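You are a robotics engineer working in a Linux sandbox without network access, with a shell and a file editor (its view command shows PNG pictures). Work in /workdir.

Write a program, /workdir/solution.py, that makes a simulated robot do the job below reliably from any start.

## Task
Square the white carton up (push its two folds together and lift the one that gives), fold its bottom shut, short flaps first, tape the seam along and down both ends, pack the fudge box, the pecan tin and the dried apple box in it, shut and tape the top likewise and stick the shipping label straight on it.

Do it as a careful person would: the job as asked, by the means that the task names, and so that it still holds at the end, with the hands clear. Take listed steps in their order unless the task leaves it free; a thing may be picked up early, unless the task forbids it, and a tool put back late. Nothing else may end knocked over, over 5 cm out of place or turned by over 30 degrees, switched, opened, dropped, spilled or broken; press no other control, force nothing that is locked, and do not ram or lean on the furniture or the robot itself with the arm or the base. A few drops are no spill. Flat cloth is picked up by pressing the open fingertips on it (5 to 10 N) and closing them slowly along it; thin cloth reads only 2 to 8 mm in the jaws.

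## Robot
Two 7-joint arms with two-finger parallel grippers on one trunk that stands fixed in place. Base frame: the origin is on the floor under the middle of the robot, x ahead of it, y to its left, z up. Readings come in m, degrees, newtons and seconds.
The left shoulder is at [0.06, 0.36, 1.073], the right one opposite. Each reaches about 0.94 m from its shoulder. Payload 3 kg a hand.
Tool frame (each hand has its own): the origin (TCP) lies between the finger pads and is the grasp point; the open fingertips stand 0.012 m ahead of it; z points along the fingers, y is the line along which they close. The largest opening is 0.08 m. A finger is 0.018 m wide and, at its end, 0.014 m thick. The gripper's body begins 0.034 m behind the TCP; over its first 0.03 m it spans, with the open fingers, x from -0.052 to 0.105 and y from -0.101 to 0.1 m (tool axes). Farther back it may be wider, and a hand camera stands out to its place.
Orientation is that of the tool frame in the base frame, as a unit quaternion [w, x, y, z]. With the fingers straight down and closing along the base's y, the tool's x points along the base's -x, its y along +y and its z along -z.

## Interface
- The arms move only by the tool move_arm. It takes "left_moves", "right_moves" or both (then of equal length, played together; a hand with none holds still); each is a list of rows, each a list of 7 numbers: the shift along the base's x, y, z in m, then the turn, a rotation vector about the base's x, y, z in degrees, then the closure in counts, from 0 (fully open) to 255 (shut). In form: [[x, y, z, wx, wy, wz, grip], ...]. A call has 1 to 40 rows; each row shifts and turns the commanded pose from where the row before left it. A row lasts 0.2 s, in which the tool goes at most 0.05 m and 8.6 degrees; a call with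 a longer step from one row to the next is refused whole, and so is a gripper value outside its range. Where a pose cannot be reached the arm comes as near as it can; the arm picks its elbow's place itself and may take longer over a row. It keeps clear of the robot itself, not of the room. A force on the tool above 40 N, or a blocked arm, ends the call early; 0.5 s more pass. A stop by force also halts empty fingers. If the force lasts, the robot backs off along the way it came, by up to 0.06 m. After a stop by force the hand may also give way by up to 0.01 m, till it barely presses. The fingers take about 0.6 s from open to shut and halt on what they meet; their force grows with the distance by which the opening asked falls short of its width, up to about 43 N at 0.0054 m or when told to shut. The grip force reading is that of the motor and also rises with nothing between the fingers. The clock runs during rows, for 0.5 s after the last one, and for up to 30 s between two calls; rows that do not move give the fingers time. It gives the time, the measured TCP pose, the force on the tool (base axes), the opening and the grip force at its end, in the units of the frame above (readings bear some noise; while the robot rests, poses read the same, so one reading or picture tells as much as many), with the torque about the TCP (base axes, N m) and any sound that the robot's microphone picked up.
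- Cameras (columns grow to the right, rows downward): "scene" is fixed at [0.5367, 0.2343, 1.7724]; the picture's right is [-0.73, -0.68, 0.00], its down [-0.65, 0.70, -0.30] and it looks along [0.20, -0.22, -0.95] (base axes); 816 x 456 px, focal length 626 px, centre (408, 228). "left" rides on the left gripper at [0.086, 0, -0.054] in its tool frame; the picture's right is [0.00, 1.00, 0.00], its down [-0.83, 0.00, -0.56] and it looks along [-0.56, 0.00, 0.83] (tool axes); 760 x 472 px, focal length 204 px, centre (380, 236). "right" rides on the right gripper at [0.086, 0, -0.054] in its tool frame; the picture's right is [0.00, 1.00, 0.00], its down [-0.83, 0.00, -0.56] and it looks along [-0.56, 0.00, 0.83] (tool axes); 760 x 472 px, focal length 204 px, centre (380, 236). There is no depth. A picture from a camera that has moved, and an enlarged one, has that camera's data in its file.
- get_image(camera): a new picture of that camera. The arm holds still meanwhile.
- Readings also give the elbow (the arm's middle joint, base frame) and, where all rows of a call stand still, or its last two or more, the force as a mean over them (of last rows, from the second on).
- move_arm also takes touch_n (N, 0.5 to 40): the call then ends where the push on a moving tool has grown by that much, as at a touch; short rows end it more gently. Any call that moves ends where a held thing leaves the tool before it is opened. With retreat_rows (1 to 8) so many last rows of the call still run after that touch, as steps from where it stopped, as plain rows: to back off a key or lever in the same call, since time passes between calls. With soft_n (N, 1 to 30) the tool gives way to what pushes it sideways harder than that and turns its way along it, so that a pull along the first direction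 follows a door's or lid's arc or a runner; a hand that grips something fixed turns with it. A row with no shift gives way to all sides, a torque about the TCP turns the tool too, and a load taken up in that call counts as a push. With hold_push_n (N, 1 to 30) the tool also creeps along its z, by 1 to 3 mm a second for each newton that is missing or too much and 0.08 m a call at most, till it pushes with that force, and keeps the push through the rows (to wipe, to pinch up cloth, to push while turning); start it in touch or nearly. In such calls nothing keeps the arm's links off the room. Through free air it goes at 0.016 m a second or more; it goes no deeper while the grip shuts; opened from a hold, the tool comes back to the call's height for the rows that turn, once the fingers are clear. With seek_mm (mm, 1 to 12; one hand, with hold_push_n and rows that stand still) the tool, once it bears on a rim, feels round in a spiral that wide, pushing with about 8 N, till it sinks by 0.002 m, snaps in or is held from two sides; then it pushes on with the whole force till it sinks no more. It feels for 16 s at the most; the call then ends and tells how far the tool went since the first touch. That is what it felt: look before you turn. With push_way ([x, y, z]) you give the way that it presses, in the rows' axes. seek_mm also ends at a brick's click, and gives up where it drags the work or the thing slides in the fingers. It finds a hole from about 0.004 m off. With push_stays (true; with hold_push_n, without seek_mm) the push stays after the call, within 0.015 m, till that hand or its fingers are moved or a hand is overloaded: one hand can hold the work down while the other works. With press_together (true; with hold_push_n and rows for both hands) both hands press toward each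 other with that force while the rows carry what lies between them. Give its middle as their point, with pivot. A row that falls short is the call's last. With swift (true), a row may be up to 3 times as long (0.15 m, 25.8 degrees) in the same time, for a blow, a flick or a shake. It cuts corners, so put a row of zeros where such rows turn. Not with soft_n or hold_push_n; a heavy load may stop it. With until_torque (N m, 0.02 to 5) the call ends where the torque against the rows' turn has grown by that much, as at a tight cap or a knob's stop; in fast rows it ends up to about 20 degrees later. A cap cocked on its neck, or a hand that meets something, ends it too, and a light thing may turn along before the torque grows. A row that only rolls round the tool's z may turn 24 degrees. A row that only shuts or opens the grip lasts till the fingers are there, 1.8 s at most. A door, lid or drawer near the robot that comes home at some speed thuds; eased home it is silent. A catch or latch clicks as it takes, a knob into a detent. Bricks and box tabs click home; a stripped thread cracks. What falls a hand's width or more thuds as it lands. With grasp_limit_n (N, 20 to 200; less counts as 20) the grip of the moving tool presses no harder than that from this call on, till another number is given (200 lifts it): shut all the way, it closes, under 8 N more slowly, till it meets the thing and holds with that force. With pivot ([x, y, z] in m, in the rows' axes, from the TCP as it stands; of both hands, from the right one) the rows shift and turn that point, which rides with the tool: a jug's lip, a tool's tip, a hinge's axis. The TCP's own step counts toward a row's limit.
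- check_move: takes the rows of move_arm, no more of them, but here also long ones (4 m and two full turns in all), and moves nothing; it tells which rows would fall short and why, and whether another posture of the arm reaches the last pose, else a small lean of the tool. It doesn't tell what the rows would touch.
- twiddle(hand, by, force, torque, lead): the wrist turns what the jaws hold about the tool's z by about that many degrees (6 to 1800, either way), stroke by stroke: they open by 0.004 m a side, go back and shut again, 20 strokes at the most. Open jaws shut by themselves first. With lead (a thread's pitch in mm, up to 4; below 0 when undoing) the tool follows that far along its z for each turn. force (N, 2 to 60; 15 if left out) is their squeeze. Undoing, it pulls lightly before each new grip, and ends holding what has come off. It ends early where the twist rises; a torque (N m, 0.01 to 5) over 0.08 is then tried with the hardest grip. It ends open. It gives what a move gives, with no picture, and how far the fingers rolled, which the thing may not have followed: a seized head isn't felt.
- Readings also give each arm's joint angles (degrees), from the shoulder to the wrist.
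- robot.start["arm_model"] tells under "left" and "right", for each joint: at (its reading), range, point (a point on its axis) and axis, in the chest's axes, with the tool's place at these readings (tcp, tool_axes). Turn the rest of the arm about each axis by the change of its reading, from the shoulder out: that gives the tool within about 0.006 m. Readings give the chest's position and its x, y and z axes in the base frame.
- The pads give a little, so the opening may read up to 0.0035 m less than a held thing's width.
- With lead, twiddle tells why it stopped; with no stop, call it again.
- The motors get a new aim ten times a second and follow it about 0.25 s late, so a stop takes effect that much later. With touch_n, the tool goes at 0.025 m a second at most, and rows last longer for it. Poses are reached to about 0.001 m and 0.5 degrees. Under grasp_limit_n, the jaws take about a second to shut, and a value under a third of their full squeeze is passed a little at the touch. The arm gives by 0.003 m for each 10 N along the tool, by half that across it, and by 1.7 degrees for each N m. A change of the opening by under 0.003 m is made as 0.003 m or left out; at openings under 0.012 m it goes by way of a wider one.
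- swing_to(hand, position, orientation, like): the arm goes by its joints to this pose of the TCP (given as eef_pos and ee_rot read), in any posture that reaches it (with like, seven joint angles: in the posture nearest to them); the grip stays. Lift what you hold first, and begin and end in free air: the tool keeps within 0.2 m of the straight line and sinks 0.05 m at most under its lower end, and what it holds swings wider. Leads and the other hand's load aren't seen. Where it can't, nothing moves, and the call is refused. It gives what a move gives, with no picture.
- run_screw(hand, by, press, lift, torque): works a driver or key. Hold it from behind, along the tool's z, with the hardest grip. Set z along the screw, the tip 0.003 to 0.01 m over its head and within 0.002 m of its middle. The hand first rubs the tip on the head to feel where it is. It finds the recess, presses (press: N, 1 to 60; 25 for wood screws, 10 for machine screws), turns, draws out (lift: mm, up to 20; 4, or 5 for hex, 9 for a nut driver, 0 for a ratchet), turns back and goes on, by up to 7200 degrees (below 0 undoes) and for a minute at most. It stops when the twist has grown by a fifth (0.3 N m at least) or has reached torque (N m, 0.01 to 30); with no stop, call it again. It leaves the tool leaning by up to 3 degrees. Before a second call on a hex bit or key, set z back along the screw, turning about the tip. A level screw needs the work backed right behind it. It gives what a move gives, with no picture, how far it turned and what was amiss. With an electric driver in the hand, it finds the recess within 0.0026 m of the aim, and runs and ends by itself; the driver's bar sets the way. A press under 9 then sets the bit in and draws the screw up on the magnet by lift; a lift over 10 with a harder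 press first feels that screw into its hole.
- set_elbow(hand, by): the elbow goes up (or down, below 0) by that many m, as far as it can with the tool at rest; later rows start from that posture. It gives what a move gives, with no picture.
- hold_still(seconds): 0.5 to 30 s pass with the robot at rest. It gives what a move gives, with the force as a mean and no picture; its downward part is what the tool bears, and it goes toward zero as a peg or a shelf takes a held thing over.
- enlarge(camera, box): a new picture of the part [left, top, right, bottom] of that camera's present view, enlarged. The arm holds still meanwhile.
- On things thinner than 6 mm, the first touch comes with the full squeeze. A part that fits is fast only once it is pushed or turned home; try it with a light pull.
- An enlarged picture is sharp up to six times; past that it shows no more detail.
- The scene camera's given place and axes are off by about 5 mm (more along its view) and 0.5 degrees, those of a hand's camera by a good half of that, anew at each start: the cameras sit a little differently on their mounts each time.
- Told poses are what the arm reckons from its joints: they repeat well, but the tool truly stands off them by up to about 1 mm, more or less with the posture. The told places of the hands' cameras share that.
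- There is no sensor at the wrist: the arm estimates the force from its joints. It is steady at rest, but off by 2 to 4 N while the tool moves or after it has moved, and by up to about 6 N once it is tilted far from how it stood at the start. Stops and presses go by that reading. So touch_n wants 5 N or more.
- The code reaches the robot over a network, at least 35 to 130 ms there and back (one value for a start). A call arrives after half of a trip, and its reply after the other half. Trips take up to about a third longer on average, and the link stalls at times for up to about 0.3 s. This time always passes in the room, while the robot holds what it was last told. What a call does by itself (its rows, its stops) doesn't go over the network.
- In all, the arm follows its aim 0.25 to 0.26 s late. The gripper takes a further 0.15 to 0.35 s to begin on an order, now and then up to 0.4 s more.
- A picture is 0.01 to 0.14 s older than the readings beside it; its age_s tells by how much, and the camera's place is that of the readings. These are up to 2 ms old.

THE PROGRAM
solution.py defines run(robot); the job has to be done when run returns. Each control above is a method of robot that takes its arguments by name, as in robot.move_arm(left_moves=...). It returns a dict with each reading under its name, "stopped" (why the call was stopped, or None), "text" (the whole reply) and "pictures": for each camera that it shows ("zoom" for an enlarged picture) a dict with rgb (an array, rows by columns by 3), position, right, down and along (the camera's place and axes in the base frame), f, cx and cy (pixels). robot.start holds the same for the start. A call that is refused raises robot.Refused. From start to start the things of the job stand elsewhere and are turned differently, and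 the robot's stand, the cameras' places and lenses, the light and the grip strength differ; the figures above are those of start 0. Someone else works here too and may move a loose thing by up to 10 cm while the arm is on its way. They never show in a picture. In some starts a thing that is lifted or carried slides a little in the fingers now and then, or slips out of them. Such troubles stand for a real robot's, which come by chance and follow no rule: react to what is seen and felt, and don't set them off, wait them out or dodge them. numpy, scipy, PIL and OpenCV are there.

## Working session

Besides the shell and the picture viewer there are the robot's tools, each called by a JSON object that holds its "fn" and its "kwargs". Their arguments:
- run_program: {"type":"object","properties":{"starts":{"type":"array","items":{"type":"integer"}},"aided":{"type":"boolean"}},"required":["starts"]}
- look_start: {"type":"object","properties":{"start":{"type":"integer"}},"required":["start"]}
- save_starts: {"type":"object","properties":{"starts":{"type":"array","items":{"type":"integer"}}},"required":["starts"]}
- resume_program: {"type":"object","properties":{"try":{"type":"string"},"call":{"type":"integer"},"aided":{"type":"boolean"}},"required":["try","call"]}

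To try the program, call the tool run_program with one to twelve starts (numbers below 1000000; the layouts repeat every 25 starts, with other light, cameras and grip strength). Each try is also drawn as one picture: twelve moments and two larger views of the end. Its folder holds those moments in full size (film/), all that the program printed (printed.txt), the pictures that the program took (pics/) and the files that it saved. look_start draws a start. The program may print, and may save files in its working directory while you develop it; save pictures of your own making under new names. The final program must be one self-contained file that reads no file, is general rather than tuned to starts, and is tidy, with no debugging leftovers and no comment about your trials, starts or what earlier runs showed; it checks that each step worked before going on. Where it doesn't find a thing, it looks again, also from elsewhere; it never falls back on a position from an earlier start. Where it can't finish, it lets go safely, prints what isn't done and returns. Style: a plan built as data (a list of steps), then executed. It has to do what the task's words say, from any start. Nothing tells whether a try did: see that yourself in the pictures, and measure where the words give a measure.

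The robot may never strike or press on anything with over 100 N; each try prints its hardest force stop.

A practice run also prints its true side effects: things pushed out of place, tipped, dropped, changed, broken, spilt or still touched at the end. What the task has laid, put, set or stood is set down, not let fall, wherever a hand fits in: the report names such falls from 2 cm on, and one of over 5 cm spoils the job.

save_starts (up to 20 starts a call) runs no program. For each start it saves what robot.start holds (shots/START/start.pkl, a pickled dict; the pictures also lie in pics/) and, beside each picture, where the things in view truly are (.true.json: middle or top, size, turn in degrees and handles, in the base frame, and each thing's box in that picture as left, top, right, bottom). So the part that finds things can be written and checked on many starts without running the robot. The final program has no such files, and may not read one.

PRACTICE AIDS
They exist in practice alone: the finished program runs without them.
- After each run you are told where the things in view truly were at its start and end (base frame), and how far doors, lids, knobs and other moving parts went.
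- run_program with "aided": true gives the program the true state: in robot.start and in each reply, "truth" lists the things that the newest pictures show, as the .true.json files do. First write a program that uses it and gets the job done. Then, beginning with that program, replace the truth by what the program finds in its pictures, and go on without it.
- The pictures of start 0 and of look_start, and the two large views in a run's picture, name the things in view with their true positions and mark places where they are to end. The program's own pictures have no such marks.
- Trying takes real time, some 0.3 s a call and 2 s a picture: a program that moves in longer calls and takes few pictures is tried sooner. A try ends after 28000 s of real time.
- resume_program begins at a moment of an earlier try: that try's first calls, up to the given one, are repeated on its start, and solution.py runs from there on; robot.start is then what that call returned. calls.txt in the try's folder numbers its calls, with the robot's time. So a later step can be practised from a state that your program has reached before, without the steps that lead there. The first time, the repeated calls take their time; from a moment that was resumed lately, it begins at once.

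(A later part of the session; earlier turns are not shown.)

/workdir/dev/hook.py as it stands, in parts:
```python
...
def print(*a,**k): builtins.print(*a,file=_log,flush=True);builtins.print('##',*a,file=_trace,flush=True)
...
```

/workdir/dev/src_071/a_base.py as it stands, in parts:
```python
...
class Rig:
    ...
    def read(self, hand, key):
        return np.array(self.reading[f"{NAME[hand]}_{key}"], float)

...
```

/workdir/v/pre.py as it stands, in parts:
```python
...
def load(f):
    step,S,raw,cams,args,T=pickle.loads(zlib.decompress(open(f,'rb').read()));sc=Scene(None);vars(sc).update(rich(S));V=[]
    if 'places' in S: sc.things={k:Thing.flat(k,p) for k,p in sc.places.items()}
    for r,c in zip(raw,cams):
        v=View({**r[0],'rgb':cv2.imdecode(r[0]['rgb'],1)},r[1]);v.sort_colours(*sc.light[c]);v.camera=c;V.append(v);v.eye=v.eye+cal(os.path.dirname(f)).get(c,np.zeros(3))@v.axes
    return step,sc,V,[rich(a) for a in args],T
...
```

```bash
cd /workdir && cat src/e_job.py
```

```text
# ---------------------------------------------------------------- the job

class Job(Handling):
    """The steps of the job. Each raises Trouble unless it has worked, and can then be begun again."""

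    def survey(self):
        scene = self.scene
        for views in self.lookouts():
            scene.chart_table(views)
            if not scene.carton:
                scene.seek_flat_carton(views)
            missing = [name for name in KINDS if name not in scene.things and not scene.seek(name, views)]
            if scene.carton and not missing:
                scene.chart_clutter(views)
                self.station = self.choose_station()
                return
        raise Trouble("not found: " + ", ".join(missing or [CARTON]))

    def choose_station(self):
        """The place to work on the carton: well on the table, clear of fixed things and within reach."""
        scene = self.scene
        spots = GRID[(GRID[..., 0] > 0.54) & (GRID[..., 0] < 0.82) & (abs(GRID[..., 1] - 0.15) < 0.25)][::3]
        fixed, fringe = (scene.heights([*LOOSE, CARTON], margin) for margin in (0.01, 0.025))
        loose = [scene.heights_of(name) for name in LOOSE]
        needed = ceiling(np.vstack([scene.things[GUN].roof(), hand_points(scene.things[GUN].pose(GUN_GRASP)),
                                    hand_points(scene.things[FEEDER].pose(peeling(-0.02, 0.007, 0.024)))]))
        stretch = np.linalg.norm(spots[:, :2] - self.rig.arms[RIGHT].shoulder[:2], axis=1)
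        farthest, choices = pinching(LEFT, scene.carton._replace(shear=90, rim=ON_BOTTOM), -35, 0, 72), []
        for yaw in range(-15, 6, 5):
            room, lid = (spots[:, None] + points @ rot(Z, yaw).T for points in (WORK_ROOM, LID))
            feet = spots[:, None] + block((-0.095, 0.095), (-END, END), [0]) @ rot(Z, yaw).T
            cost = 60 * np.maximum(0, stretch - 0.79) + 15 * abs(spots[:, 0] - 0.67) + 10 * abs(spots[:, 1] - 0.13) + 0.03 * abs(yaw)
            cost += 500 * np.maximum(0, 0.015 - self.rig.arms[LEFT].slack(farthest.turned(rot(Z, yaw)).moved(spots)))
            cost += 500 * cells(depth(~scene.table), feet).max(axis=1)
            cost += (3 * (cells(fixed, room) > room[..., 2]) + 0.15 * (cells(fringe, room) > room[..., 2])).sum(axis=1)
            cost += sum((cells(chart, room) > room[..., 2]).any(axis=1) for chart in loose) + 4 * pokes(lid, needed)
            choices.append((cost.min(), Place(*spots[cost.argmin(), :2], yaw)))
        return min(choices)[1]

    # -------- squaring and turning the carton

    def squaring_place(self):
        """The best place to square the carton at, and the room that it takes there and on the way there."""
        scene, start = self.scene, self.scene.carton.place
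        stages = [squaring(2, 0, 0.022), squaring(40, 0.14), squaring(90, 0.14)]
        sheet = lattice(((-0.127, 0.127), (-FOLD, FOLD), (0, 0)), 0.015)
        needs = [sheet] + [hand_points(pose) for stage in stages for pose in stage.values()]
        if start.yaw < -90:
            needs += [sheet @ rot(Z, turn) for turn in range(15, 180, 15)]
        needs = np.vstack(needs)
        needs = needs[needs[:, 2] < 0.08]
        charts = [(40, scene.heights(but=[*LOOSE, CARTON]))] + [(2, scene.heights_of(name)) for name in LOOSE]
        offside = depth(depth(scene.table) < 0.03)

        def room(place):
            way = [start.toward(place._replace(yaw=start.yaw), part).point(sheet) for part in (0.5, 1)]
            return np.vstack([place.point(needs), *way])

        def cost(place):
            points = room(place)
            slack = min(self.rig.arms[side].slack(place.pose(stage[side])) for stage in stages for side in HANDS)
            cramp = self.rig.arms[LEFT].slack(place.shifted(0, -0.06).pose(lifting(ON_FLAPS, 0, 0).backed(0.05))) - 0.43
            hits = [weight * min(1, (cells(chart, points) > points[:, 2]).sum() / weight) for weight, chart in charts]
            return (sum(hits) + 300 * max(0, 0.015 - slack) + 15 * max(0, 0.68 - place.x) + (place != start) + 5 * place.distance(start)
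                    + 200 * max(0, cramp) + 300 * cells(offside, place.point(block([-0.05], (-0.18, FOLD), [0]))).max())

        shifts = [(x, y) for x in sweep(-0.1, 0.1, 0.02) for y in sweep(-0.1, 0.14, 0.02)]
        yaws = {wrap(start.yaw, 180), self.station.yaw}
        best = min([start] + [Place(start.x + x, start.y + y, yaw) for x, y in shifts for yaw in yaws],
                   key=lambda place: cost(place) + 100 * (place.yaw < -90))
        return best, room(best)

    def drag(self, goal):
        """Press on the flat carton and slide it to the goal."""
        rig, carton = self.rig, self.scene.carton
        start = carton.place
        path = [start.pose(DRAGGING)] + [goal._replace(yaw=yaw).pose(DRAGGING) for yaw in sweep(start.yaw, goal.yaw, 4)]
        self.outcomes = [carton.at(start.toward(goal, part)) for part in (0.4, 0.7, 1)]
        self.travel(BASE, {LEFT: path[0].moved(0.025 * Z)}, 0.14, {LEFT: path})
        rig.move(start, {LEFT: [DRAGGING]}, 0.004)
        rig.move(BASE, {LEFT: path}, 0.01)
        rig.shift(LEFT, 0.03 * Z, 0.01)
        self.observe(*self.outcomes[1:])

    def clear_table(self):
        """Move aside what would be in the way of the work, and the carton to where both its folds are free."""
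        self.go_home(*HANDS)
        for _ in range(4):
            goal, room = self.squaring_place()
            for name in (TIN, APPLE, FUDGE, GUN):
                self.make_handy(name, np.vstack([room, self.station.point(WORK_ROOM)]))
            carton = self.scene.carton
            if (goal.distance(carton) < 0.01 and abs(goal.yaw - carton.yaw) < 4) or carton.shear > 15:
                return
            self.drag(goal)
        raise Trouble("the carton does not slide to where there is room")

    def square_up(self):
        """Push the folds together, lift the right one, and fold a short flap in to keep the carton square."""
        rig, carton = self.rig, self.scene.carton
        if carton.shear > SQUARE:
            return
        shear = carton.shear if carton.shear > 15 else 2
        place = carton.place.shifted(0, WIDTH / 2 * (cos(shear) - 1))
        slide = float(np.clip(WIDTH / 2 - place.local(self.station.point((0, 0, 0)))[1], 0.08, 0.14))
        squared, ready = place.shifted(0, WIDTH / 2 - slide), squaring(shear, 0, 0.022)
        stages = both(lambda side: [squaring(angle, slide)[side] for angle in [shear, *RISE[RISE[:, 0] > shear + 3, 0]]])
        reach_in = [tip_at(vec(0, 0.14, 0.06), lean(LEFT, 60), PAD, 0.03), locking(0, 0.03), locking(0, 0.004)]
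        fold_in = [locking(angle) for angle in sweep(0, 110, 5)]
        then = {**stages, LEFT: stages[LEFT] + [pose.moved((WIDTH / 2 - slide) * Y) for pose in reach_in + fold_in]}
        self.outcomes = [carton.at(squared, shear=angle) for angle in (40, 85)]
        self.travel(place, both(lambda side: ready[side].moved(0.02 * Z)), 0.14, then, direct=True)
        rig.move(place, both(lambda side: [ready[side]]), 0.005)
        rig.move(place, both(lambda side: stages[side][:3]), 0.003)
        rig.move(place, both(lambda side: stages[side][2:]), 0.007, 3.5)
        rig.grip([RIGHT], 0.07)
        rig.shift(RIGHT, -0.009 * Z, 0.002)
        rig.move(squared, {LEFT: reach_in}, 0.02)
        rig.move(squared, {LEFT: fold_in}, 0.007)
        rig.move(squared, {LEFT: [locking(angle) for angle in sweep(105, 30, 15)] + [locking(30, 0.04)]}, 0.02)
        rig.move(squared, {RIGHT: [tip_at(vec(0, -0.125, 0.175), lean(RIGHT, 20), PAD, 0.07)]}, 0.01)
        if self.observe(carton.at(squared, shear=85, left=50)).shear < SQUARE:
            raise Trouble("the carton has not stayed square")

    def stand_up(self):
        """Take the carton by a long flap and stand it at the station, mouth up."""
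        rig, carton = self.rig, self.scene.carton
        if carton.lying:
            rim, place = carton.rim, carton.place
            ready = place.pose(lifting(rim, 0, 0.05))
            path = [place.toward(self.station, angle / 90).pose(lifting(rim, angle, 0, 0.004 + 0.004 * sin(2 * angle))) for angle in sweep(0, 90, 5)]
            self.outcomes = [carton.at(place.toward(self.station, part), lying=part < 0.5) for part in (0.4, 0.6, 1)]
            self.travel(BASE, {LEFT: ready.backed(0.05)}, 0.24, {LEFT: path}, direct=True)
            rig.move(BASE, {LEFT: [ready]}, 0.02)
            self.pinch(LEFT)
            rig.move(BASE, {LEFT: path}, 0.02, 6)
            rig.grip([LEFT], 0.03)
            rig.move(BASE, {LEFT: [rig.aim[LEFT].backed(0.06)]})
            if self.observe(*self.outcomes[::2]).lying:
                raise Trouble("the carton has not stood up")
        self.centre()

    def lay_down(self):
        """Clasp the carton between both hands and lay it on its side, its open end toward the left shoulder."""
        rig, scene = self.rig, self.scene
        if scene.carton.lying:
            return
        ready, chart = both(lambda side: clasping(side, 0, -0.012)), scene.heights(but=[CARTON], margin=0.025)
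        if not all(clears(scene.carton.place.pose(pose), chart) for pose in ready.values()):
            self.slide(self.station)
        place, goal = scene.carton.place, self.station._replace(yaw=min(self.station.yaw, -2))
        self.outcomes = [Carton(*goal, 180 - scene.carton.shear, 0, 0, 0, 0, ON_BOTTOM, True)]
        rig.fly(place, both(lambda side: [clasping(side, 0, -0.02, 0.05), ready[side]]))
        rig.move(place, both(lambda side: [clasping(side, 0, 0.007)]), 0.004)
        rig.move(BASE, both(lambda side: [place.toward(goal, angle / 90).pose(clasping(side, angle, 0.007, 0.008))
                                          for angle in sweep(0, 90, 6)]), 0.014, 6.5)
        rig.move(goal, both(lambda side: [clasping(side, 90, 0.007, 0.001), clasping(side, 90, -0.003, 0.001)]), 0.004)
        rig.move(goal, both(lambda side: [clasping(side, 90, -0.02), clasping(side, 90, -0.03, 0.1)]), 0.03)
        if not self.observe().lying:
            raise Trouble("the carton has not turned over")

    def spin(self):
        """Turn the shut carton by quarter turns till its taped end has come to the right."""
        rig, scene = self.rig, self.scene
        for _ in range(6):
            scene.carton = scene.carton._replace(yaw=self.station.yaw + (scene.carton.yaw - self.station.yaw + 15) % 180 - 15)
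            if scene.carton.yaw < self.station.yaw + 25:
                if self.taped(RIGHT):
                    return
                self.centre()
            carton, turned = scene.carton, scene.carton.yaw - self.station.yaw
            wall, half, offset = (0, SIDE, 0.085) if turned < 75 else (90, END, 0.042)
            place, at, first = carton.place._replace(yaw=self.station.yaw), partial(nudging, carton.rim, half, offset), turned - wall
            self.outcomes = [carton._replace(yaw=place.yaw + wall + angle) for angle in (45, 90)]
            rig.fly(place, {side: [at(side, first, 0.015, 0.06)] for side in HANDS})
            rig.move(place, {side: [at(side, first, 0.015)] for side in HANDS}, 0.02)
            if max(rig.give(side)[2] for side in HANDS) > 0.008:
                raise Trouble("a finger has come down on the carton")
            rig.move(place, {side: [at(side, angle) for angle in sweep(first, 90, 5)] for side in HANDS}, 0.012)
            rig.move(place, {side: [at(side, 90, 0.012), at(side, 90, 0.015, 0.06)] for side in HANDS}, 0.02)
            self.observe(self.outcomes[1])
        raise Trouble("the carton has not turned round")

    # -------- flaps

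    def fold_short_flaps(self):
        """Fold both short flaps in and leave the left hand holding them down."""
        rig, carton = self.rig, self.scene.carton
        if max(carton.near, carton.far) > 25 and min(carton.left, carton.right) > 45:
            return
        place, rim = carton.place, carton.rim
        start = {LEFT: carton.left, RIGHT: carton.right}
        ready = both(lambda side: pushing_in(side, rim, start[side], 0.008 if start[side] < -20 else 0.014))
        rig.fly(place, both(lambda side: [ready[side].moved((0, side * 0.035, 0.08))]))
        rig.move(place, both(lambda side: [ready[side].moved((0, side * 0.035, 0.008)), ready[side]]), 0.03)
        together = abs(start[LEFT] - start[RIGHT]) < 30
        for sides in [HANDS] if together else [[side] for side in sorted(HANDS, key=start.get, reverse=True)]:
            count = len(sweep(start[sides[0]], 103, 8))
            rig.move(place, {side: [pushing_in(side, rim, angle) for angle in np.linspace(start[side], 103, count)]
                             + [pushing_in(side, rim, 103, -0.006)] for side in sides}, 0.008)
        rig.move(place, {LEFT: [pushing_in(LEFT, rim, angle, 0.004) for angle in (90, 60)]
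                         + [tip_at(vec(0, 0.13, rim + 0.09), lean(LEFT, 60), PAD, 0.05)]}, 0.02)
        place = self.observe(carton._replace(left=58, right=105), hands=[LEFT]).place
        rig.fly(place, {LEFT: [bridging(rim, 0.07, 0.11), bridging(rim, 0.02, 0.06)]})
        rig.move(place, {LEFT: [bridging(rim, 0.016, 0.04), bridging(rim, 0.004, 0.015), bridging(rim, 0, -0.004)]}, 0.008)
        rig.move(place, {RIGHT: [pushing_in(RIGHT, rim, 90, 0.01), tip_at(vec(-0.02, -0.15, rim + 0.045), lean(RIGHT, 70), PAD, 0.05)]}, 0.02)
        if self.observe(self.scene.carton._replace(left=90, right=90), hands=[RIGHT]).right < 68:
            raise Trouble("the short flaps are not down")
        self.scene.carton = self.scene.carton._replace(far=carton.far)

    def fold_long_flaps(self):
        """Crease both long flaps in over the short ones, which then stay under them."""
        rig, carton = self.rig, self.scene.carton
        place, rim, tilt = carton.place, carton.rim, 85

        def seize(side, angle):
            rig.fly(place, {side: [pinching(side, carton, angle, 0.05, tilt, 0.06).moved(0.04 * Z),
                                   pinching(side, carton, angle, 0.05, tilt, 0.04)]},
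                    {side: [pinching(side, carton, later, 0, tilt) for later in (angle, 40, 75)]}, direct=True)
            rig.move(place, {side: [pinching(side, carton, angle, 0.05, tilt)]}, 0.02)
            self.pinch(side)

        def bend(sides, first, last, step=5):
            rig.move(place, {side: [pinching(side, carton, angle, 0, tilt) for angle in sweep(first, last, step)] for side in sides}, 0.015)

        def release(side):
            rig.grip([side], 0.03)
            rig.move(place, {side: [pinching(side, carton, 45, 0.03, tilt, 0.045)]}, 0.02)

        seize(RIGHT, carton.near)
        bend([RIGHT], carton.near, 40)
        rig.move(BASE, {LEFT: [rig.aim[LEFT].backed(0.11).jaws(0.05)]}, 0.03)
        bend([RIGHT], 40, 74)
        rig.fly(place, {LEFT: [tip_at(vec(0.05, 0.17, carton.rim + 0.13), lean(LEFT, 60), PAD, 0.05)]})
        seize(LEFT, carton.far)
        bend([LEFT], carton.far, 75)
        bend(HANDS, 70, 50, 8)
        release(RIGHT)
        rig.fly(place, {RIGHT: [holding(rim, 0.1, OPEN, 0.06), holding(rim, 0.07, OPEN).moved(-0.007 * X)]})
        rig.move(place, {RIGHT: [holding(rim, 0.05, OPEN).moved(-0.007 * X), holding(rim, 0.036, OPEN)]}, 0.005)
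        release(LEFT)
        rig.move(place, {RIGHT: [holding(rim, 0.03, OPEN), holding(rim, 0.012, 0.05), holding(rim, 0, 0.03)]}, 0.004)
        rig.move(place, {RIGHT: [holding(rim, 0.08, 0.05)]}, 0.012)
        carton = self.observe(carton._replace(near=47, far=45))
        if min(carton.near, carton.far) < 30:
            raise Trouble("the long flaps have not stayed folded")

    def spread_short_flaps(self):
        """Crease the short flaps outward so that a hand fits in."""
        rig, carton = self.rig, self.scene.carton
        place, rim, first = carton.place, carton.rim, min(0, -carton.left, -carton.right)
        rig.fly(place, both(lambda side: [pushing_out(side, rim, first, 0.015).moved(0.05 * Z)]))
        rig.move(place, both(lambda side: [pushing_out(side, rim, first, 0.012)]), 0.02)
        rig.move(place, both(lambda side: [pushing_out(side, rim, angle) for angle in sweep(first, 120, 6)]), 0.008)
        rig.move(place, both(lambda side: [pushing_out(side, rim, angle) for angle in sweep(105, 60, 15)]
                             + [pushing_out(side, rim, 50, 0.05)]), 0.02)
        if not self.observe(carton._replace(left=-64, right=-64)).spread:
            raise Trouble("the short flaps have not stayed open")

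    def spread_long_flaps(self):
        rig, carton = self.rig, self.scene.carton
        place, start = carton.place, {LEFT: carton.far, RIGHT: carton.near}
        reachable = [angle for angle in range(-60, -35, 5) if rig.arms[LEFT].slack(place.pose(pinching(LEFT, carton, angle, 0, 72))) > 0.02]
        peak = {LEFT: min(reachable, default=-35), RIGHT: -72}

        def clear(side, angle, opening, *shifts):
            return [pinching(side, carton, angle, opening, 72, out).moved(lift * Z) for out, lift in shifts]

        bends = both(lambda side: [pinching(side, carton, angle, 0, 72)
                                   for angle in np.r_[np.linspace(start[side], peak[side], 14), peak[side] * sweep(0.85, 0.5, 0.12)]])
        rig.fly(place, both(lambda side: clear(side, start[side], 0.04, (0.04, 0.07))), bends, direct=True)
        rig.move(place, both(lambda side: clear(side, start[side], 0.04, (0.03, 0.03), (0, 0))), 0.02)
        self.pinch(*HANDS)
        rig.move(place, bends, 0.015)
        rig.grip(HANDS, 0.03)
        rig.move(place, both(lambda side: clear(side, peak[side] / 2, 0.03, (0.04, 0.01), (0.06, 0.1))), 0.02)
        carton = self.observe(carton._replace(near=peak[RIGHT] / 2, far=peak[LEFT] / 2))
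        if carton.near > -20 or carton.far > -5:
            raise Trouble("the long flaps have not stayed open")

    # -------- taping

    def taped(self, side):
        """Whether the last look showed tape on that half of the seam and down that end of the carton."""
        carton = self.scene.carton
        strips = [block((-0.01, 0.01), side * sweep(0.01, 0.1, 0.01), [carton.rim + 0.002]),
                  block((-0.008, 0, 0.008), [side * END], carton.rim - sweep(0.012, 0.036, 0.006))]
        return all(self.views[side].shows((*TAPE, RED), carton.place.point(strip)).mean() > 0.7 for strip in strips)

    def hold_shut(self):
        """Bring both long flaps down with the right hand and press the carton onto the table."""
        rig, carton = self.rig, self.scene.carton
        place, rim, ajar = carton.place, carton.rim, min(carton.near, carton.far) < 75
        rig.fly(place, {RIGHT: [holding(rim, 0.1, OPEN, 0.04), holding(rim, 0.07, OPEN)]})
        if ajar:
            rig.move(place, {RIGHT: [holding(rim, 0.03, OPEN), holding(rim, 0.012, 0.05)]}, 0.005)
            place = self.observe(carton._replace(near=78, far=78), hands=[LEFT]).place
        rig.move(place, {RIGHT: [holding(rim, 0.01, 0.03)]}, 0.004 if ajar else 0.02)
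        rig.move(place, {RIGHT: [holding(rim, -0.003, 0.03)]}, 0.003)
        if ajar and rig.give(RIGHT)[2] > 0.0085:
            raise Trouble("the long flaps have caught on each other")
        rig.shift(RIGHT, float(np.clip(rig.give(RIGHT)[2] - 0.0105, -0.01, 0.005)) * Z, 0.003)
        self.observe(self.scene.carton._replace(near=90, far=90, left=90, right=90), hands=[LEFT])

    def feel(self, place, poses, direction, force):
        """Step the gun through the poses till the push on it has grown by the force or pries the jaws; give that pose's index."""
        rig, direction, pushes, shut = self.rig, rot(Z, place.yaw) @ direction, [], self.rig.opening(LEFT)
        for index, pose in enumerate(poses):
            rig.move(place, {LEFT: [pose] * 3}, 0.003)
            pushes.append(rig.force(LEFT) @ direction)
            if pushes[-1] > np.mean(sorted(pushes)[:2]) + force or rig.opening(LEFT) > shut + 0.0006:
                return index
        return -1

    def roll_tape(self):
        """Roll tape from past the middle of the seam to its left end and, against the right hand, down the wall; then cut it."""
        rig, carton = self.rig, self.scene.carton
        place, rim = carton.place, carton.rim

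        def at(y, z, slant):
            on_wall = y > END + 0.008 or z < 0
            return Place(0, y, on_wall * (carton.shear - 90)).pose(rolling(0, rim + z, slant))

        # The more level the gun, the harder it can press on the wall without turning in the jaws.
        chart = self.scene.heights(but=[GUN, CARTON])
        level = next((slant for slant in (82, 74) if clears(place.pose(at(0.125, -0.045, slant)), chart, 0.008)), 66)
        course = [at(0.1, 0.05, 48), at(-0.008, 0.05, 50), at(-0.008, 0.028, 50), at(0.106, 0.012, 50),
                  at(0.125, -0.045, level), at(0.13, -0.045, 28), at(0.21, -0.03, 35)]
        self.carry(place.pose(poising(rim)), [place.pose(pose) for pose in course])
        rig.move(place, {LEFT: course[:3]})
        heights = sweep(0.023, 0.003, 0.002)
        z = heights[self.feel(place, [at(-0.008, z, 50) for z in heights], Z, 6)]
        rig.move(place, {LEFT: [at(0.106, z - 0.0005, 50)]}, 0.006)
        rig.move(place, {RIGHT: [holding(rim, 0.012, 0.03), backing(carton, 0.027, 0.014), backing(carton, -0.012, 0.014), backing(carton, -0.012)]}, 0.012)
        corner = [at(END + 0.0145 * sin(angle), z - 0.009 * (1 - cos(angle)), 50 + angle / 6) for angle in range(0, 91, 15)]
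        rig.move(place, {LEFT: corner}, 0.004, 4)
        ys = sweep(END + 0.018, END - 0.014, 0.002)
        rig.move(place, {LEFT: [at(ys[0], -0.002, slant) for slant in sweep(65, level, 6)[1:]]}, 0.012)
        y = ys[self.feel(place, [at(y, -0.002, level) for y in ys], Y, 5.5)] - 0.0025
        rig.move(place, {LEFT: [at(y, -0.045, level)], RIGHT: [backing(carton, -0.04)]}, 0.005)
        slants = sweep(level, 28, 7)[1:]
        rig.move(place, {LEFT: [at(y + max(0, 0.02 * sin(47 - slant)), -0.045, slant) for slant in slants],
                         RIGHT: [backing(carton, np.interp(slant, (35, 55), (-0.025, -0.04))) for slant in slants]}, 0.013, 3.6)
        rig.move(place, {LEFT: [at(0.17, -0.045, 28)], RIGHT: [backing(carton, -0.025, 0.025)]}, 0.008)
        rig.move(place, {LEFT: course[-1:], RIGHT: [backing(carton, 0.06, 0.03)]})

    def tape_half(self):
        """Hold the flaps shut, tape the left half of the seam and the left end, and put the gun down."""
        self.ready_gun()
        self.centre()
        if self.taped(LEFT):
            return
        self.hold_shut()
        self.take(self.approach(GUN, neat=True))
        self.roll_tape()
        self.set_down(self.scene.things[GUN].place)
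        self.observe()
        if not self.taped(LEFT):
            raise Trouble("the tape has not stuck")

    def return_gun(self):
        gun, home = self.scene.things[GUN], self.gun_home
        vacant = not cells(self.scene.heights(but=[GUN, "clutter"], margin=0), gun.at(home).roof()).any()
        if vacant and (home.distance(gun) > 0.03 or abs(wrap(gun.yaw - home.yaw)) > 15) and self.choose_hold(GUN, spot=home):
            self.transfer(GUN, spot=home)

    # -------- packing and labelling

    def slot(self, thing):
        """The hand's pose for letting go of a thing low in the carton, clear of what is in it, and how the thing then lies."""
        (_, width, height), place, arm = thing.size, self.scene.carton.place, self.rig.arms[self.held.hand]
        chart, choices = self.scene.heights(but=[thing.name, CARTON, "clutter"], margin=0), []
        for y, dip in SLOTS:
            lands = y + height * sin(dip)
            packed = thing.resting(place.shifted(packing(y, 0, dip).p[0], lands))
            under = np.maximum(cells(chart, packed.roof()), FLOOR)
            touching = under.max() + height * cos(dip) + width / 2 * abs(sin(dip))
            points = hand_points(place.pose(packing(y, 0, dip).jaws(width + 0.012)))
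            z = max(touching + 0.003 * (dip == 0), 0.047 if dip else 0.071, (cells(chart, points) - points[:, 2]).max() + 0.003)
            cost = 30 * (z - touching) + 200 * max(0, under.max() + height - 0.087) + (under < under.max() - 0.005).mean()
            cost += 500 * max(0, 0.004 - arm.slack(place.pose(packing(y, 0.2, dip))))
            choices.append((cost + 0.01 * abs(dip) + 5 * abs(lands - PACKING_ORDER[thing.name]), y, z, dip, packed._replace(lift=under.max())))
        _, y, z, dip, packed = min(choices)
        return packing(y, z, dip), packed

    def packed(self, thing):
        return self.scene.carton.holds(thing) and thing.roof()[:, 2].max() < ON_BOTTOM - 0.005

    def pack(self, name):
        rig, scene = self.rig, self.scene
        if self.packed(scene.things[name]):
            return
        self.make_handy(name)
        self.centre()
        self.take(self.approach(name, neat=True))
        (down, packed), place, hand = self.slot(scene.things[name]), scene.carton.place, self.held.hand
        above = down.moved((0.13 + packed.size[2] - down.p[2]) * Z)
        self.carry(place.pose(above))
        rig.move(place, {hand: [down.moved(0.02 * Z)]}, 0.02)
        with suppress(Trouble):
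            rig.move(place, {hand: [down]}, 0.005)
        loose = down.jaws(packed.size[1] + 0.012)
        rig.grip([hand], loose.w)
        self.held, scene.things[name] = None, packed
        rig.move(place, {hand: [loose.moved(lift * Z) for lift in (0.02, 0.22 - down.p[2])]}, 0.03)
        if not self.packed(self.sight(name, hand)):
            raise Trouble(f"the {name} is not down in the carton")
        self.observe()

    def labelled(self):
        """Whether the last look showed the label over the near half of the tape, its edge along the seam."""
        xs, ys = sweep(-0.018, 0.018, 0.001), sweep(-0.045, 0.02, 0.004)
        bare = self.views[RIGHT].shows(TAPE, self.scene.carton.place.point(block(xs, ys, [ON_BOTTOM + 0.002])))
        covered = np.ptp(xs) * (~bare).reshape(len(xs), -1).mean(axis=0)
        return covered.min() > 0.012 and abs(np.polyfit(ys, covered, 1)[0]) < sin(10)

    def lay_label(self):
        """Peel the label off the feeder, roll it onto the lid, and pin it there while the fingers come off its glue."""
        rig, scene = self.rig, self.scene
        if self.labelled():
            return
        feeder, place, hover = scene.things[FEEDER].place, scene.carton.place, peeling(-0.04, 0.16)
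        nip = [peeling(-0.018, 0.007, 0.024), peeling(0.005, 0.007, 0.024), peeling(0.007, 0.014, 0.012), peeling(0.01, 0.023)]
        lift = [peeling(x, z) for x, z in ((0.006, 0.035), (-0.006, 0.06), (-0.03, 0.1))]
        way = [Place(*feeder.toward(place, 0.4)[:2], 40).pose(nipping(-0.04, 0.26, pitch=58)), place.pose(sticking(-0.035, 0.16))]
        roll = [sticking(y, z) for y, z in ((-0.035, 0.082), (-0.05, 0.065), (-0.06, 0.046), (-0.065, 0.028))]
        self.travel(feeder, {RIGHT: hover.jaws(OPEN)}, then={RIGHT: nip + lift})
        feeder = self.sight(FEEDER, RIGHT).place
        rig.move(feeder, {RIGHT: nip[:1]}, 0.025)
        for pose in nip[1:]:
            rig.move(feeder, {RIGHT: [pose]}, 0.005, grasp_limit_n=200)
        rig.grip([RIGHT], 0)
        rig.move(feeder, {RIGHT: lift + [hover]}, 0.012)
        if scene.look(RIGHT)[0].shows(WHITE, feeder.point(lattice(((0, 0.05), (-0.03, 0.03), LABEL[:2, 2]), 0.005))).mean() > 0.4:
            raise Trouble("the label has stayed on the feeder")
        rig.fly(BASE, {RIGHT: way}, {RIGHT: [place.pose(pose) for pose in roll]}, direct=True)
        rig.move(place, {RIGHT: roll}, 0.005)
        rig.fly(place, {LEFT: [dabbing(0.06, 0.1), dabbing(0.022, 0.02)]})
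        rig.move(place, {LEFT: [dabbing(0.022, -0.002)]}, 0.003)
        rig.grip([RIGHT], 0.012)
        rig.move(place, {RIGHT: [sticking(-0.095, 0.028, 0.012)]}, 0.003)
        rig.move(place, {RIGHT: [sticking(-0.19, 0.11, 0.012)], LEFT: [dabbing(0.022, 0.03)]}, 0.03)
        self.observe()
        if not self.labelled():
            raise Trouble("the label does not lie straight on the lid")

    def press_label(self):
        rig, place = self.rig, self.scene.carton.place
        rig.fly(place, {LEFT: [dabbing(0.06, 0.1), dabbing(0.032, 0.02)]})
        for opening, ys in ((0.04, sweep(0.032, -0.063, 0.02)), (0.012, sweep(-0.054, 0.022, 0.04))):
            rig.move(place, {LEFT: [dabbing(y, z, opening) for y in ys for z in (0.009, 0.004, 0.001, -0.002, -0.002, 0.009)]})
        rig.shift(LEFT, 0.03 * Z)
        self.observe()
        if not self.labelled():
            raise Trouble("the label has not stuck")
```

```bash
cd /workdir && cat src/f_run.py; sed -n 215,431p src/a_base.py
```

```text
# A step that fails is begun again from so many steps back.
Step = namedtuple("Step", "what action arguments back", defaults=[(), 0])
PLAN = [
    Step("find the things", Job.survey),
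    Step("make room", Job.clear_table),
    Step("square the carton up", Job.square_up, back=1),
    Step("stand it bottom up", Job.stand_up),
    Step("fold the bottom's short flaps", Job.fold_short_flaps),
    Step("fold the bottom's long flaps", Job.fold_long_flaps, back=1),
    Step("tape one half of the bottom", Job.tape_half),
    Step("turn the carton round", Job.spin),
    Step("tape the other half of the bottom", Job.tape_half),
    Step("lay the carton on its side", Job.lay_down),
    Step("stand it on its bottom", Job.stand_up),
    Step("spread the top's short flaps", Job.spread_short_flaps),
    Step("spread the top's long flaps", Job.spread_long_flaps),
    *(Step(f"pack the {name}", Job.pack, (name,)) for name in PACKING_ORDER),
    Step("fold the top's short flaps", Job.fold_short_flaps),
    Step("fold the top's long flaps", Job.fold_long_flaps, back=1),
    Step("tape one half of the top", Job.tape_half),
    Step("turn the carton round again", Job.spin),
    Step("tape the other half of the top", Job.tape_half),
    Step("lay the label on the lid", Job.lay_label),
    Step("press the label down", Job.press_label),
    Step("put the tape gun back", Job.return_gun),
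]
ATTEMPTS = 6


def run(robot):
    job, index, failures, upset = Job(robot), 0, Counter(), False
    while index < len(PLAN):
        step = PLAN[index]
        try:
            if upset:
                job.recover()
            step.action(job, *step.arguments)
            index, upset = index + 1, False
        except (Trouble, robot.Refused) as trouble:
            print(f"Could not {step.what}: {trouble}.")
            job.let_go()
            failures[index] += 1
            if failures[index] == ATTEMPTS:
                print("Not done: " + "; ".join(later.what for later in PLAN[index:]) + ".")
                return
            index, upset = index - step.back, True
    print("The carton is packed, taped and labelled.")
        return np.minimum(joints - self.low, self.high - joints).min()

    def follow(self, poses, joints):
        """The joint angles after tracking the poses, and the strain of that: over EASY the arm may fall short."""
        strain = 0
        for pose in poses:
            reached, miss = self.solve(pose, joints)
            leap, margin = np.abs(reached - joints).max(), self.margin(reached)
            strain = max(strain, 2000 * max(0, miss - 0.0005) + 0.1 * max(0, leap - 25) + 0.15 * max(0, 15 - margin))
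            joints = reached
        return joints, strain

    def swivel(self, pose, joints, way):
        """The postures for the pose that follow one another as the elbow swings one way."""
        postures, heading = [], way * np.eye(7)[2]
        for _ in range(12):
            p, _, points, axes = self.forward(joints)
            idle = np.linalg.svd(jacobian(p, points, axes))[2][-1]
            heading = idle * np.sign(idle @ heading)
            joints, miss = self.solve(pose, np.clip(joints + 15 * heading, self.low, self.high))
            if miss > 0.001 or abs(joints[0]) > 115:
                break
            postures.append(joints)
        return postures

    def reaches(self, pose):
        """Whether some posture takes the pose well within the joints' ranges."""
        found = (self.solve(pose, start, 50) for start in POSTURES)
        return self.slack(pose) > 0.004 and any(miss < 0.001 and self.margin(joints) > 6 for joints, miss in found)

    def slack(self, pose):
        """How much farther the arm could stretch at this pose."""
        x, y, z = ((self.shoulder - pose.backed(0.21).p) @ pose.R).T
        return 0.718 - np.hypot(np.hypot(x, y) - 0.088, z)

    def drawn_in(self, pose):
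        """The pose, moved level toward the shoulder if it would stretch the arm out."""
        return pose.moved(unit((self.shoulder - pose.backed(0.21).p) * (1, 1, 0)) * max(0, 0.012 - self.slack(pose)))


def between(start, end, long_way=False):
    """Poses that tip the tool over by the shortest way and roll it the short or the long way round."""
    axis = np.cross(start.R[:, 2], end.R[:, 2])
    tilt = math.degrees(math.atan2(np.linalg.norm(axis), start.R[:, 2] @ end.R[:, 2]))
    axis = unit(axis) if tilt > 1e-3 else X
    roll = rotvec((rot(axis, tilt) @ start.R).T @ end.R)[2]
    roll -= 360 * np.sign(roll) * long_way
    count = int(max(np.linalg.norm(end.p - start.p) / 0.045, math.hypot(tilt, roll) / 8.3)) + 1
    return [Pose(start.p + (end.p - start.p) * part, rot(axis, tilt * part) @ start.R @ rot(Z, roll * part), end.w)
            for part in np.arange(1, count + 1) / count]


def line(poses):
    return [pose for start, end in zip(poses, poses[1:]) for pose in between(start, end)]


def over(start, goal, height=0.28):
    """The corners of a way to the goal that keeps at least so high."""
    return [pose.moved(Z * (height - pose.p[2])) for pose in (start, goal) if pose.p[2] < height - 0.01] + [goal]


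class Rig:
    """The robot's controls, in terms of poses."""

    def __init__(self, robot):
        self.robot, self.reading = robot, robot.start
        chest = np.array(robot.start["chest position"]) - TABLE_TOP
        self.arms = {h: Arm(robot.start["arm_model"][NAME[h]], chest, robot.start["chest axes"]) for h in HANDS}
        self.aim = {h: self.pose(h) for h in HANDS}

    def read(self, hand, key):
        return np.array(self.reading[f"{NAME[hand]}_{key}"], float)

    def pose(self, hand):
        R = Rotation.from_quat(np.roll(self.read(hand, "ee_rot"), -1)).as_matrix()
        return Pose(self.read(hand, "eef_pos") - TABLE_TOP, R, self.opening(hand))

    def opening(self, hand):
        return float(self.read(hand, "gripper_width"))

    def joints(self, hand):
        return self.read(hand, "joint angles")

    def force(self, hand):
        return self.read(hand, "mean force" if f"{NAME[hand]}_mean force" in self.reading else "force")

    def give(self, hand):
        """How far the hand is held off its aim."""
        return self.pose(hand).p - self.aim[hand].p

    def resync(self, hands):
        for hand in hands:
            self.aim[hand] = self.pose(hand).jaws(self.aim[hand].w)

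    def note(self, reading):
        self.reading = reading
        if reading["stopped"]:
            self.resync(HANDS)
            raise Trouble(f"a move was stopped ({reading['stopped']})")

    def move(self, place, paths, step=0.04, turn=8, **options):
        """Take each hand in straight lines through its poses, which are given in the place's frame."""
        rows = {hand: [] for hand in paths}
        for i in range(max(map(len, paths.values()))):
            legs, needs = {}, [1]
            for hand, path in paths.items():
                start, end = self.aim[hand], place.pose(path[min(i, len(path) - 1)])
                legs[hand], self.aim[hand] = np.r_[end.p - start.p, rotvec(end.R @ start.R.T)], end
                sinking = -legs[hand][2] * (hand_points(end)[:, 2].min() < AMONG_THINGS)
                needs += np.linalg.norm(legs[hand][:3]) / step, np.linalg.norm(legs[hand][3:]) / turn, sinking / GENTLE_STEP
            count = math.ceil(max(needs) - 1e-6)
            for hand, leg in legs.items():
                closure = float(np.clip(255 * (1 - self.aim[hand].w / OPEN), 0, 255))
                rows[hand] += [(leg / count).tolist() + [closure]] * count
        for first in range(0, max(map(len, rows.values())), 40):
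            moves = {f"{NAME[hand]}_moves": rows[hand][first:first + 40] for hand in paths}
            self.note(self.robot.move_arm(**moves, **options))
        short = [hand for hand in paths if np.linalg.norm(self.give(hand)) > 0.025]
        if short:
            self.resync(short)
            raise Trouble(f"the {NAME[short[0]]} hand fell short of its aim")

    def route(self, hand, poses, then=(), direct=False):
        """A way through the poses that suits the joints, also for the poses that follow then, and its strain."""
        arm, legs = self.arms[hand], list(zip([self.aim[hand], *poses], poses))
        turning = np.argmax([np.linalg.norm(rotvec(end.R @ start.R.T)) for start, end in legs])
        choices = []
        for long_way in (False, True):
            path = [pose for index, leg in enumerate(legs) for pose in between(*leg, long_way and index == turning)]
            path[:-1] = [arm.drawn_in(pose) if pose.p[2] > CLEAR else pose for pose in path[:-1]]
            joints, strain = arm.follow(path + line([poses[-1], *then]), self.joints(hand))
            choices.append((strain + 2.5 * long_way + 0.3 * max(0, abs(joints[6] + 45) - 150), long_way, path, strain))
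            if direct or choices[0][0] < 2.5:
                break
        return min(choices)[2:]

    def fly(self, place, paths, then=None, direct=False):
        """Go fast through free air, in a way that also suits the paths that follow then."""
        routes, later = {}, {}
        for hand, path in paths.items():
            later[hand] = [place.pose(pose) for pose in then[hand]] if then else []
            route = self.route(hand, [place.pose(pose) for pose in path], later[hand], direct)[0]
            self.limber(hand, route + later[hand])
            routes[hand] = self.vault(hand, route, later[hand])
        self.move(BASE, routes, 0.049, 8.5)
        for hand, route in routes.items():
            if np.linalg.norm(self.give(hand)) > 0.006 or np.linalg.norm(rotvec(self.pose(hand).R.T @ route[-1].R)) > 2.5:
                self.resync([hand])
                self.move(BASE, {hand: route[-1:]})
            self.limber(hand, later[hand])

    def swing(self, hand, pose, like):
        """Go by the joints to the pose, in the posture nearest to the given one; tell whether there was a way to it."""
        orientation = np.roll(Rotation.from_matrix(pose.R).as_quat(), 1)
        try:
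            self.note(self.robot.swing_to(hand=NAME[hand], position=(pose.p + TABLE_TOP).tolist(),
                                          orientation=orientation.tolist(), like=like.tolist()))
        except self.robot.Refused:
            return False
        self.aim[hand] = pose.jaws(self.aim[hand].w)
        return True

    def settle(self, hand, posture):
        """Take the posture where the hand is, unless the arm nearly has it."""
        if np.abs(self.joints(hand) - posture).max() > 40:
            self.swing(hand, self.aim[hand], posture)

    def limber(self, hand, poses):
        """If the coming poses would strain the arm and the hand is well clear, swing the elbow to where it suits them."""
        arm, joints, start = self.arms[hand], self.joints(hand), self.aim[hand]
        path = line([start, *poses])
        least, best = arm.follow(path, joints)[1], []
        for way in (1, -1) if least > EASY / 2 and start.p[2] > CLEAR else ():
            postures = arm.swivel(start, joints, way)
            for count in range(2, len(postures) + 1, 2):
                if (cost := arm.follow(path, postures[count - 1])[1] + 0.2 * count) < least:
                    least, best = cost, postures[:count]
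        for posture in best[::-6][::-1]:
            self.swing(hand, start, posture)

    def vault(self, hand, route, later):
        """If the route is too much for the arm, go by the joints over its high part. Give what is left of it."""
        arm, high = self.arms[hand], [index for index, pose in enumerate(route) if pose.p[2] > CLEAR]
        later = line([route[-1], *later])
        strain = arm.follow(route + later, self.joints(hand))[1]
        if not high or strain < 2 * EASY:
            return route
        rest = route[high[-1]:]
        postures = [arm.solve(rest[0], start, 60)[0] for start in POSTURES]
        strains = [arm.follow(rest + later, posture)[1] for posture in postures]
        if min(strains) > strain / 2:
            return route
        self.move(BASE, {hand: route[:high[0] + 1]}, 0.049, 8.5)
        return rest if self.swing(hand, rest[0], postures[np.argmin(strains)]) else route[high[0]:]

    def shift(self, hand, by, step=0.04):
        self.move(BASE, {hand: [self.aim[hand].moved(by)]}, step)

    def grip(self, hands, opening, **options):
        self.move(BASE, {hand: [self.aim[hand].jaws(opening)] for hand in hands}, **options)

    def solids(self, camera):
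        """The parts of the robot that may stand in the view of a hand's camera."""
        parts = []
        for hand in HANDS:
            pose, joints = self.pose(hand), self.arms[hand].forward(self.joints(hand))[2]
            fingers = [block(*sides) for sides in finger_blocks(pose.w)]
            near = [np.vstack(fingers[:2]), np.vstack(fingers[2:])]
            if hand != camera:
                near += [block(*sides) for sides in HAND_BODY]
                bulk = block(*[(-0.06, 0.06)] * 3)
                parts.append(np.vstack([joints[3] + bulk, joints[5] + bulk]))
            parts += [points @ pose.R.T + pose.p for points in near]
        return parts

    def picture(self, hand):
        return self.robot.get_image(camera=NAME[hand])["pictures"][NAME[hand]]
```

```bash
cd /workdir && cat dev/truth.py; cat > v/gunfit.py <<'E'
exec(open('v/pre.py').read())
def true_gun(T):
    t=[x for x in T if x['name']=='tape gun'] if isinstance(T,list) else None
    return t
step,sc,V,args,T=load('runs/071_start1014/see_239_tape.pk');print(type(T),T)
E
python3 - < v/gunfit.py | cut -c1-1500
```

```text
def true_places(T):
    o={}
    for n,t in T.items():
        if n in GOODS: o[n]=Place(*t['centre'][:2],t['yaw']+90*(n==APPLE))
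        if n=='blue tape gun': o[GUN]=Place(*t['handles'][0][:2],t['yaw']).shifted(.123,.0256)
        if n=='label feeder': o[FEEDER]=Place(*t['centre'][:2],t['yaw']+90).shifted(-.0255,0)
    return o
def true_carton(T,g):
    c=lambda n:T.get('white carton '+n)
    if not(c('left wall') and c('right wall') and c('back wall')):
        if g.shear in(2,178) and c('inside'):
            P=Place(*c('inside')['top'][:2],c('inside')['yaw']+90).shifted(.044,-.075)
            return g.at(P._replace(yaw=wrap(P.yaw+90)-90))
        return None
    L,R,B=[np.array(c(n+' wall')['centre'])-TABLE_TOP for n in('left','right','back')];C=(L+R)/2;ax=np.array(c('left wall')['axis'])
    yaw=math.degrees(math.atan2(-(L-R)[0],(L-R)[1]));yaw=g.yaw+wrap(yaw-g.yaw,180);P=Place(C[0],C[1],yaw);lying=abs(ax[2])<.7
    d=P.local(B)-P.local(C);k=d[2] if lying else d[0];shear=math.degrees(math.atan2(abs(k),-d[1]*np.sign(k)))
    now=c('left wall')['now'];shear=now if abs(now-shear)<abs(180-now-shear) else 180-now
    f=dict(near=g.near,far=g.far,left=g.left,right=g.right)
    for n,t in T.items():
        if 'flap' not in n: continue
        p=P.local(np.array(t['pivot'])-TABLE_TOP)-P.local(C)
        if lying: p=vec(p[2],p[1],-p[0])
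        if p[2]<0: continue
        f[('left' if p[1]>0 else 'right') if abs(p[1])>.09 else ('far' if p[0]>0 else 'near')]=t['now']
    if lying and g.rim==ON_BOTTOM: P=P.shifted(-.0357,0)
    return g.at(P,shear=shear,lying=bool(lying),**f)
<class 'dict'> {'white carton': {'name': 'white carton', 'centre': [0.562, 0.1, 0.866], 'size': [0.22, 0.101, 0.004], 'yaw': -85.0, 'tilt': 90, 'foot_top_z': [0.816, 0.917]}, 'fudge box': {'name': 'fudge box', 'centre': [0.699, -0.371, 0.758], 'size': [0.1, 0.052, 0.036], 'yaw': 7.0, 'tilt': 0, 'foot_top_z': [0.74, 0.776]}, 'white carton inside': {'name': 'white carton inside', 'top': [0.639, 0.107, 0.911], 'size': [0.208, 0.138], 'yaw': -85.0}, 'pecan tin': {'name': 'pecan tin', 'centre': [0.604, -0.224, 0.771], 'size': [0.056, 0.056, 0.062], 'yaw': 53.0, 'tilt': 0, 'foot_top_z': [0.74, 0.802]}, 'dried apple box': {'name': 'dried apple box', 'centre': [0.556, -0.345, 0.76], 'size': [0.05, 0.085, 0.04], 'yaw': 163.0, 'tilt': 0, 'foot_top_z': [0.74, 0.78]}, 'shipping label': {'name': 'shipping label', 'centre': [0.769, -0.222, 0.815], 'size': [0.076, 0.114, 0.0], 'yaw': -77.0, 'tilt': 0, 'foot_top_z': [0.814, 0.816]}, 'blue tape gun': {'name': 'blue tape gun', 'centre': [0.959, 0.353, 0.767], 'size': [0.307, 0.125, 0.058], 'yaw': -127.0, 'tilt': 176, 'foot_top_z': [0.727, 0.807], 'handles': [[1.029, 0.417, 0.761]]}, 'white carton back wall': {'name': 'white carton back wall', 'centre': [0.716, 0.107, 0.866], 'moves': 'turns', 'axis': [0.0, 0.0, 1.0], 'pivot': [0.724, -0.003, 0.866], 'now': 92.6, 'shut_open': [90.0, 0.0]}, 'white carton right bottom flap': {'name': 'white carton right bottom flap', 'centre': [0.647, 0.03, 0.914], 'handles': [[0.622, 0.059, 0.915]], 'moves': 'tu
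```

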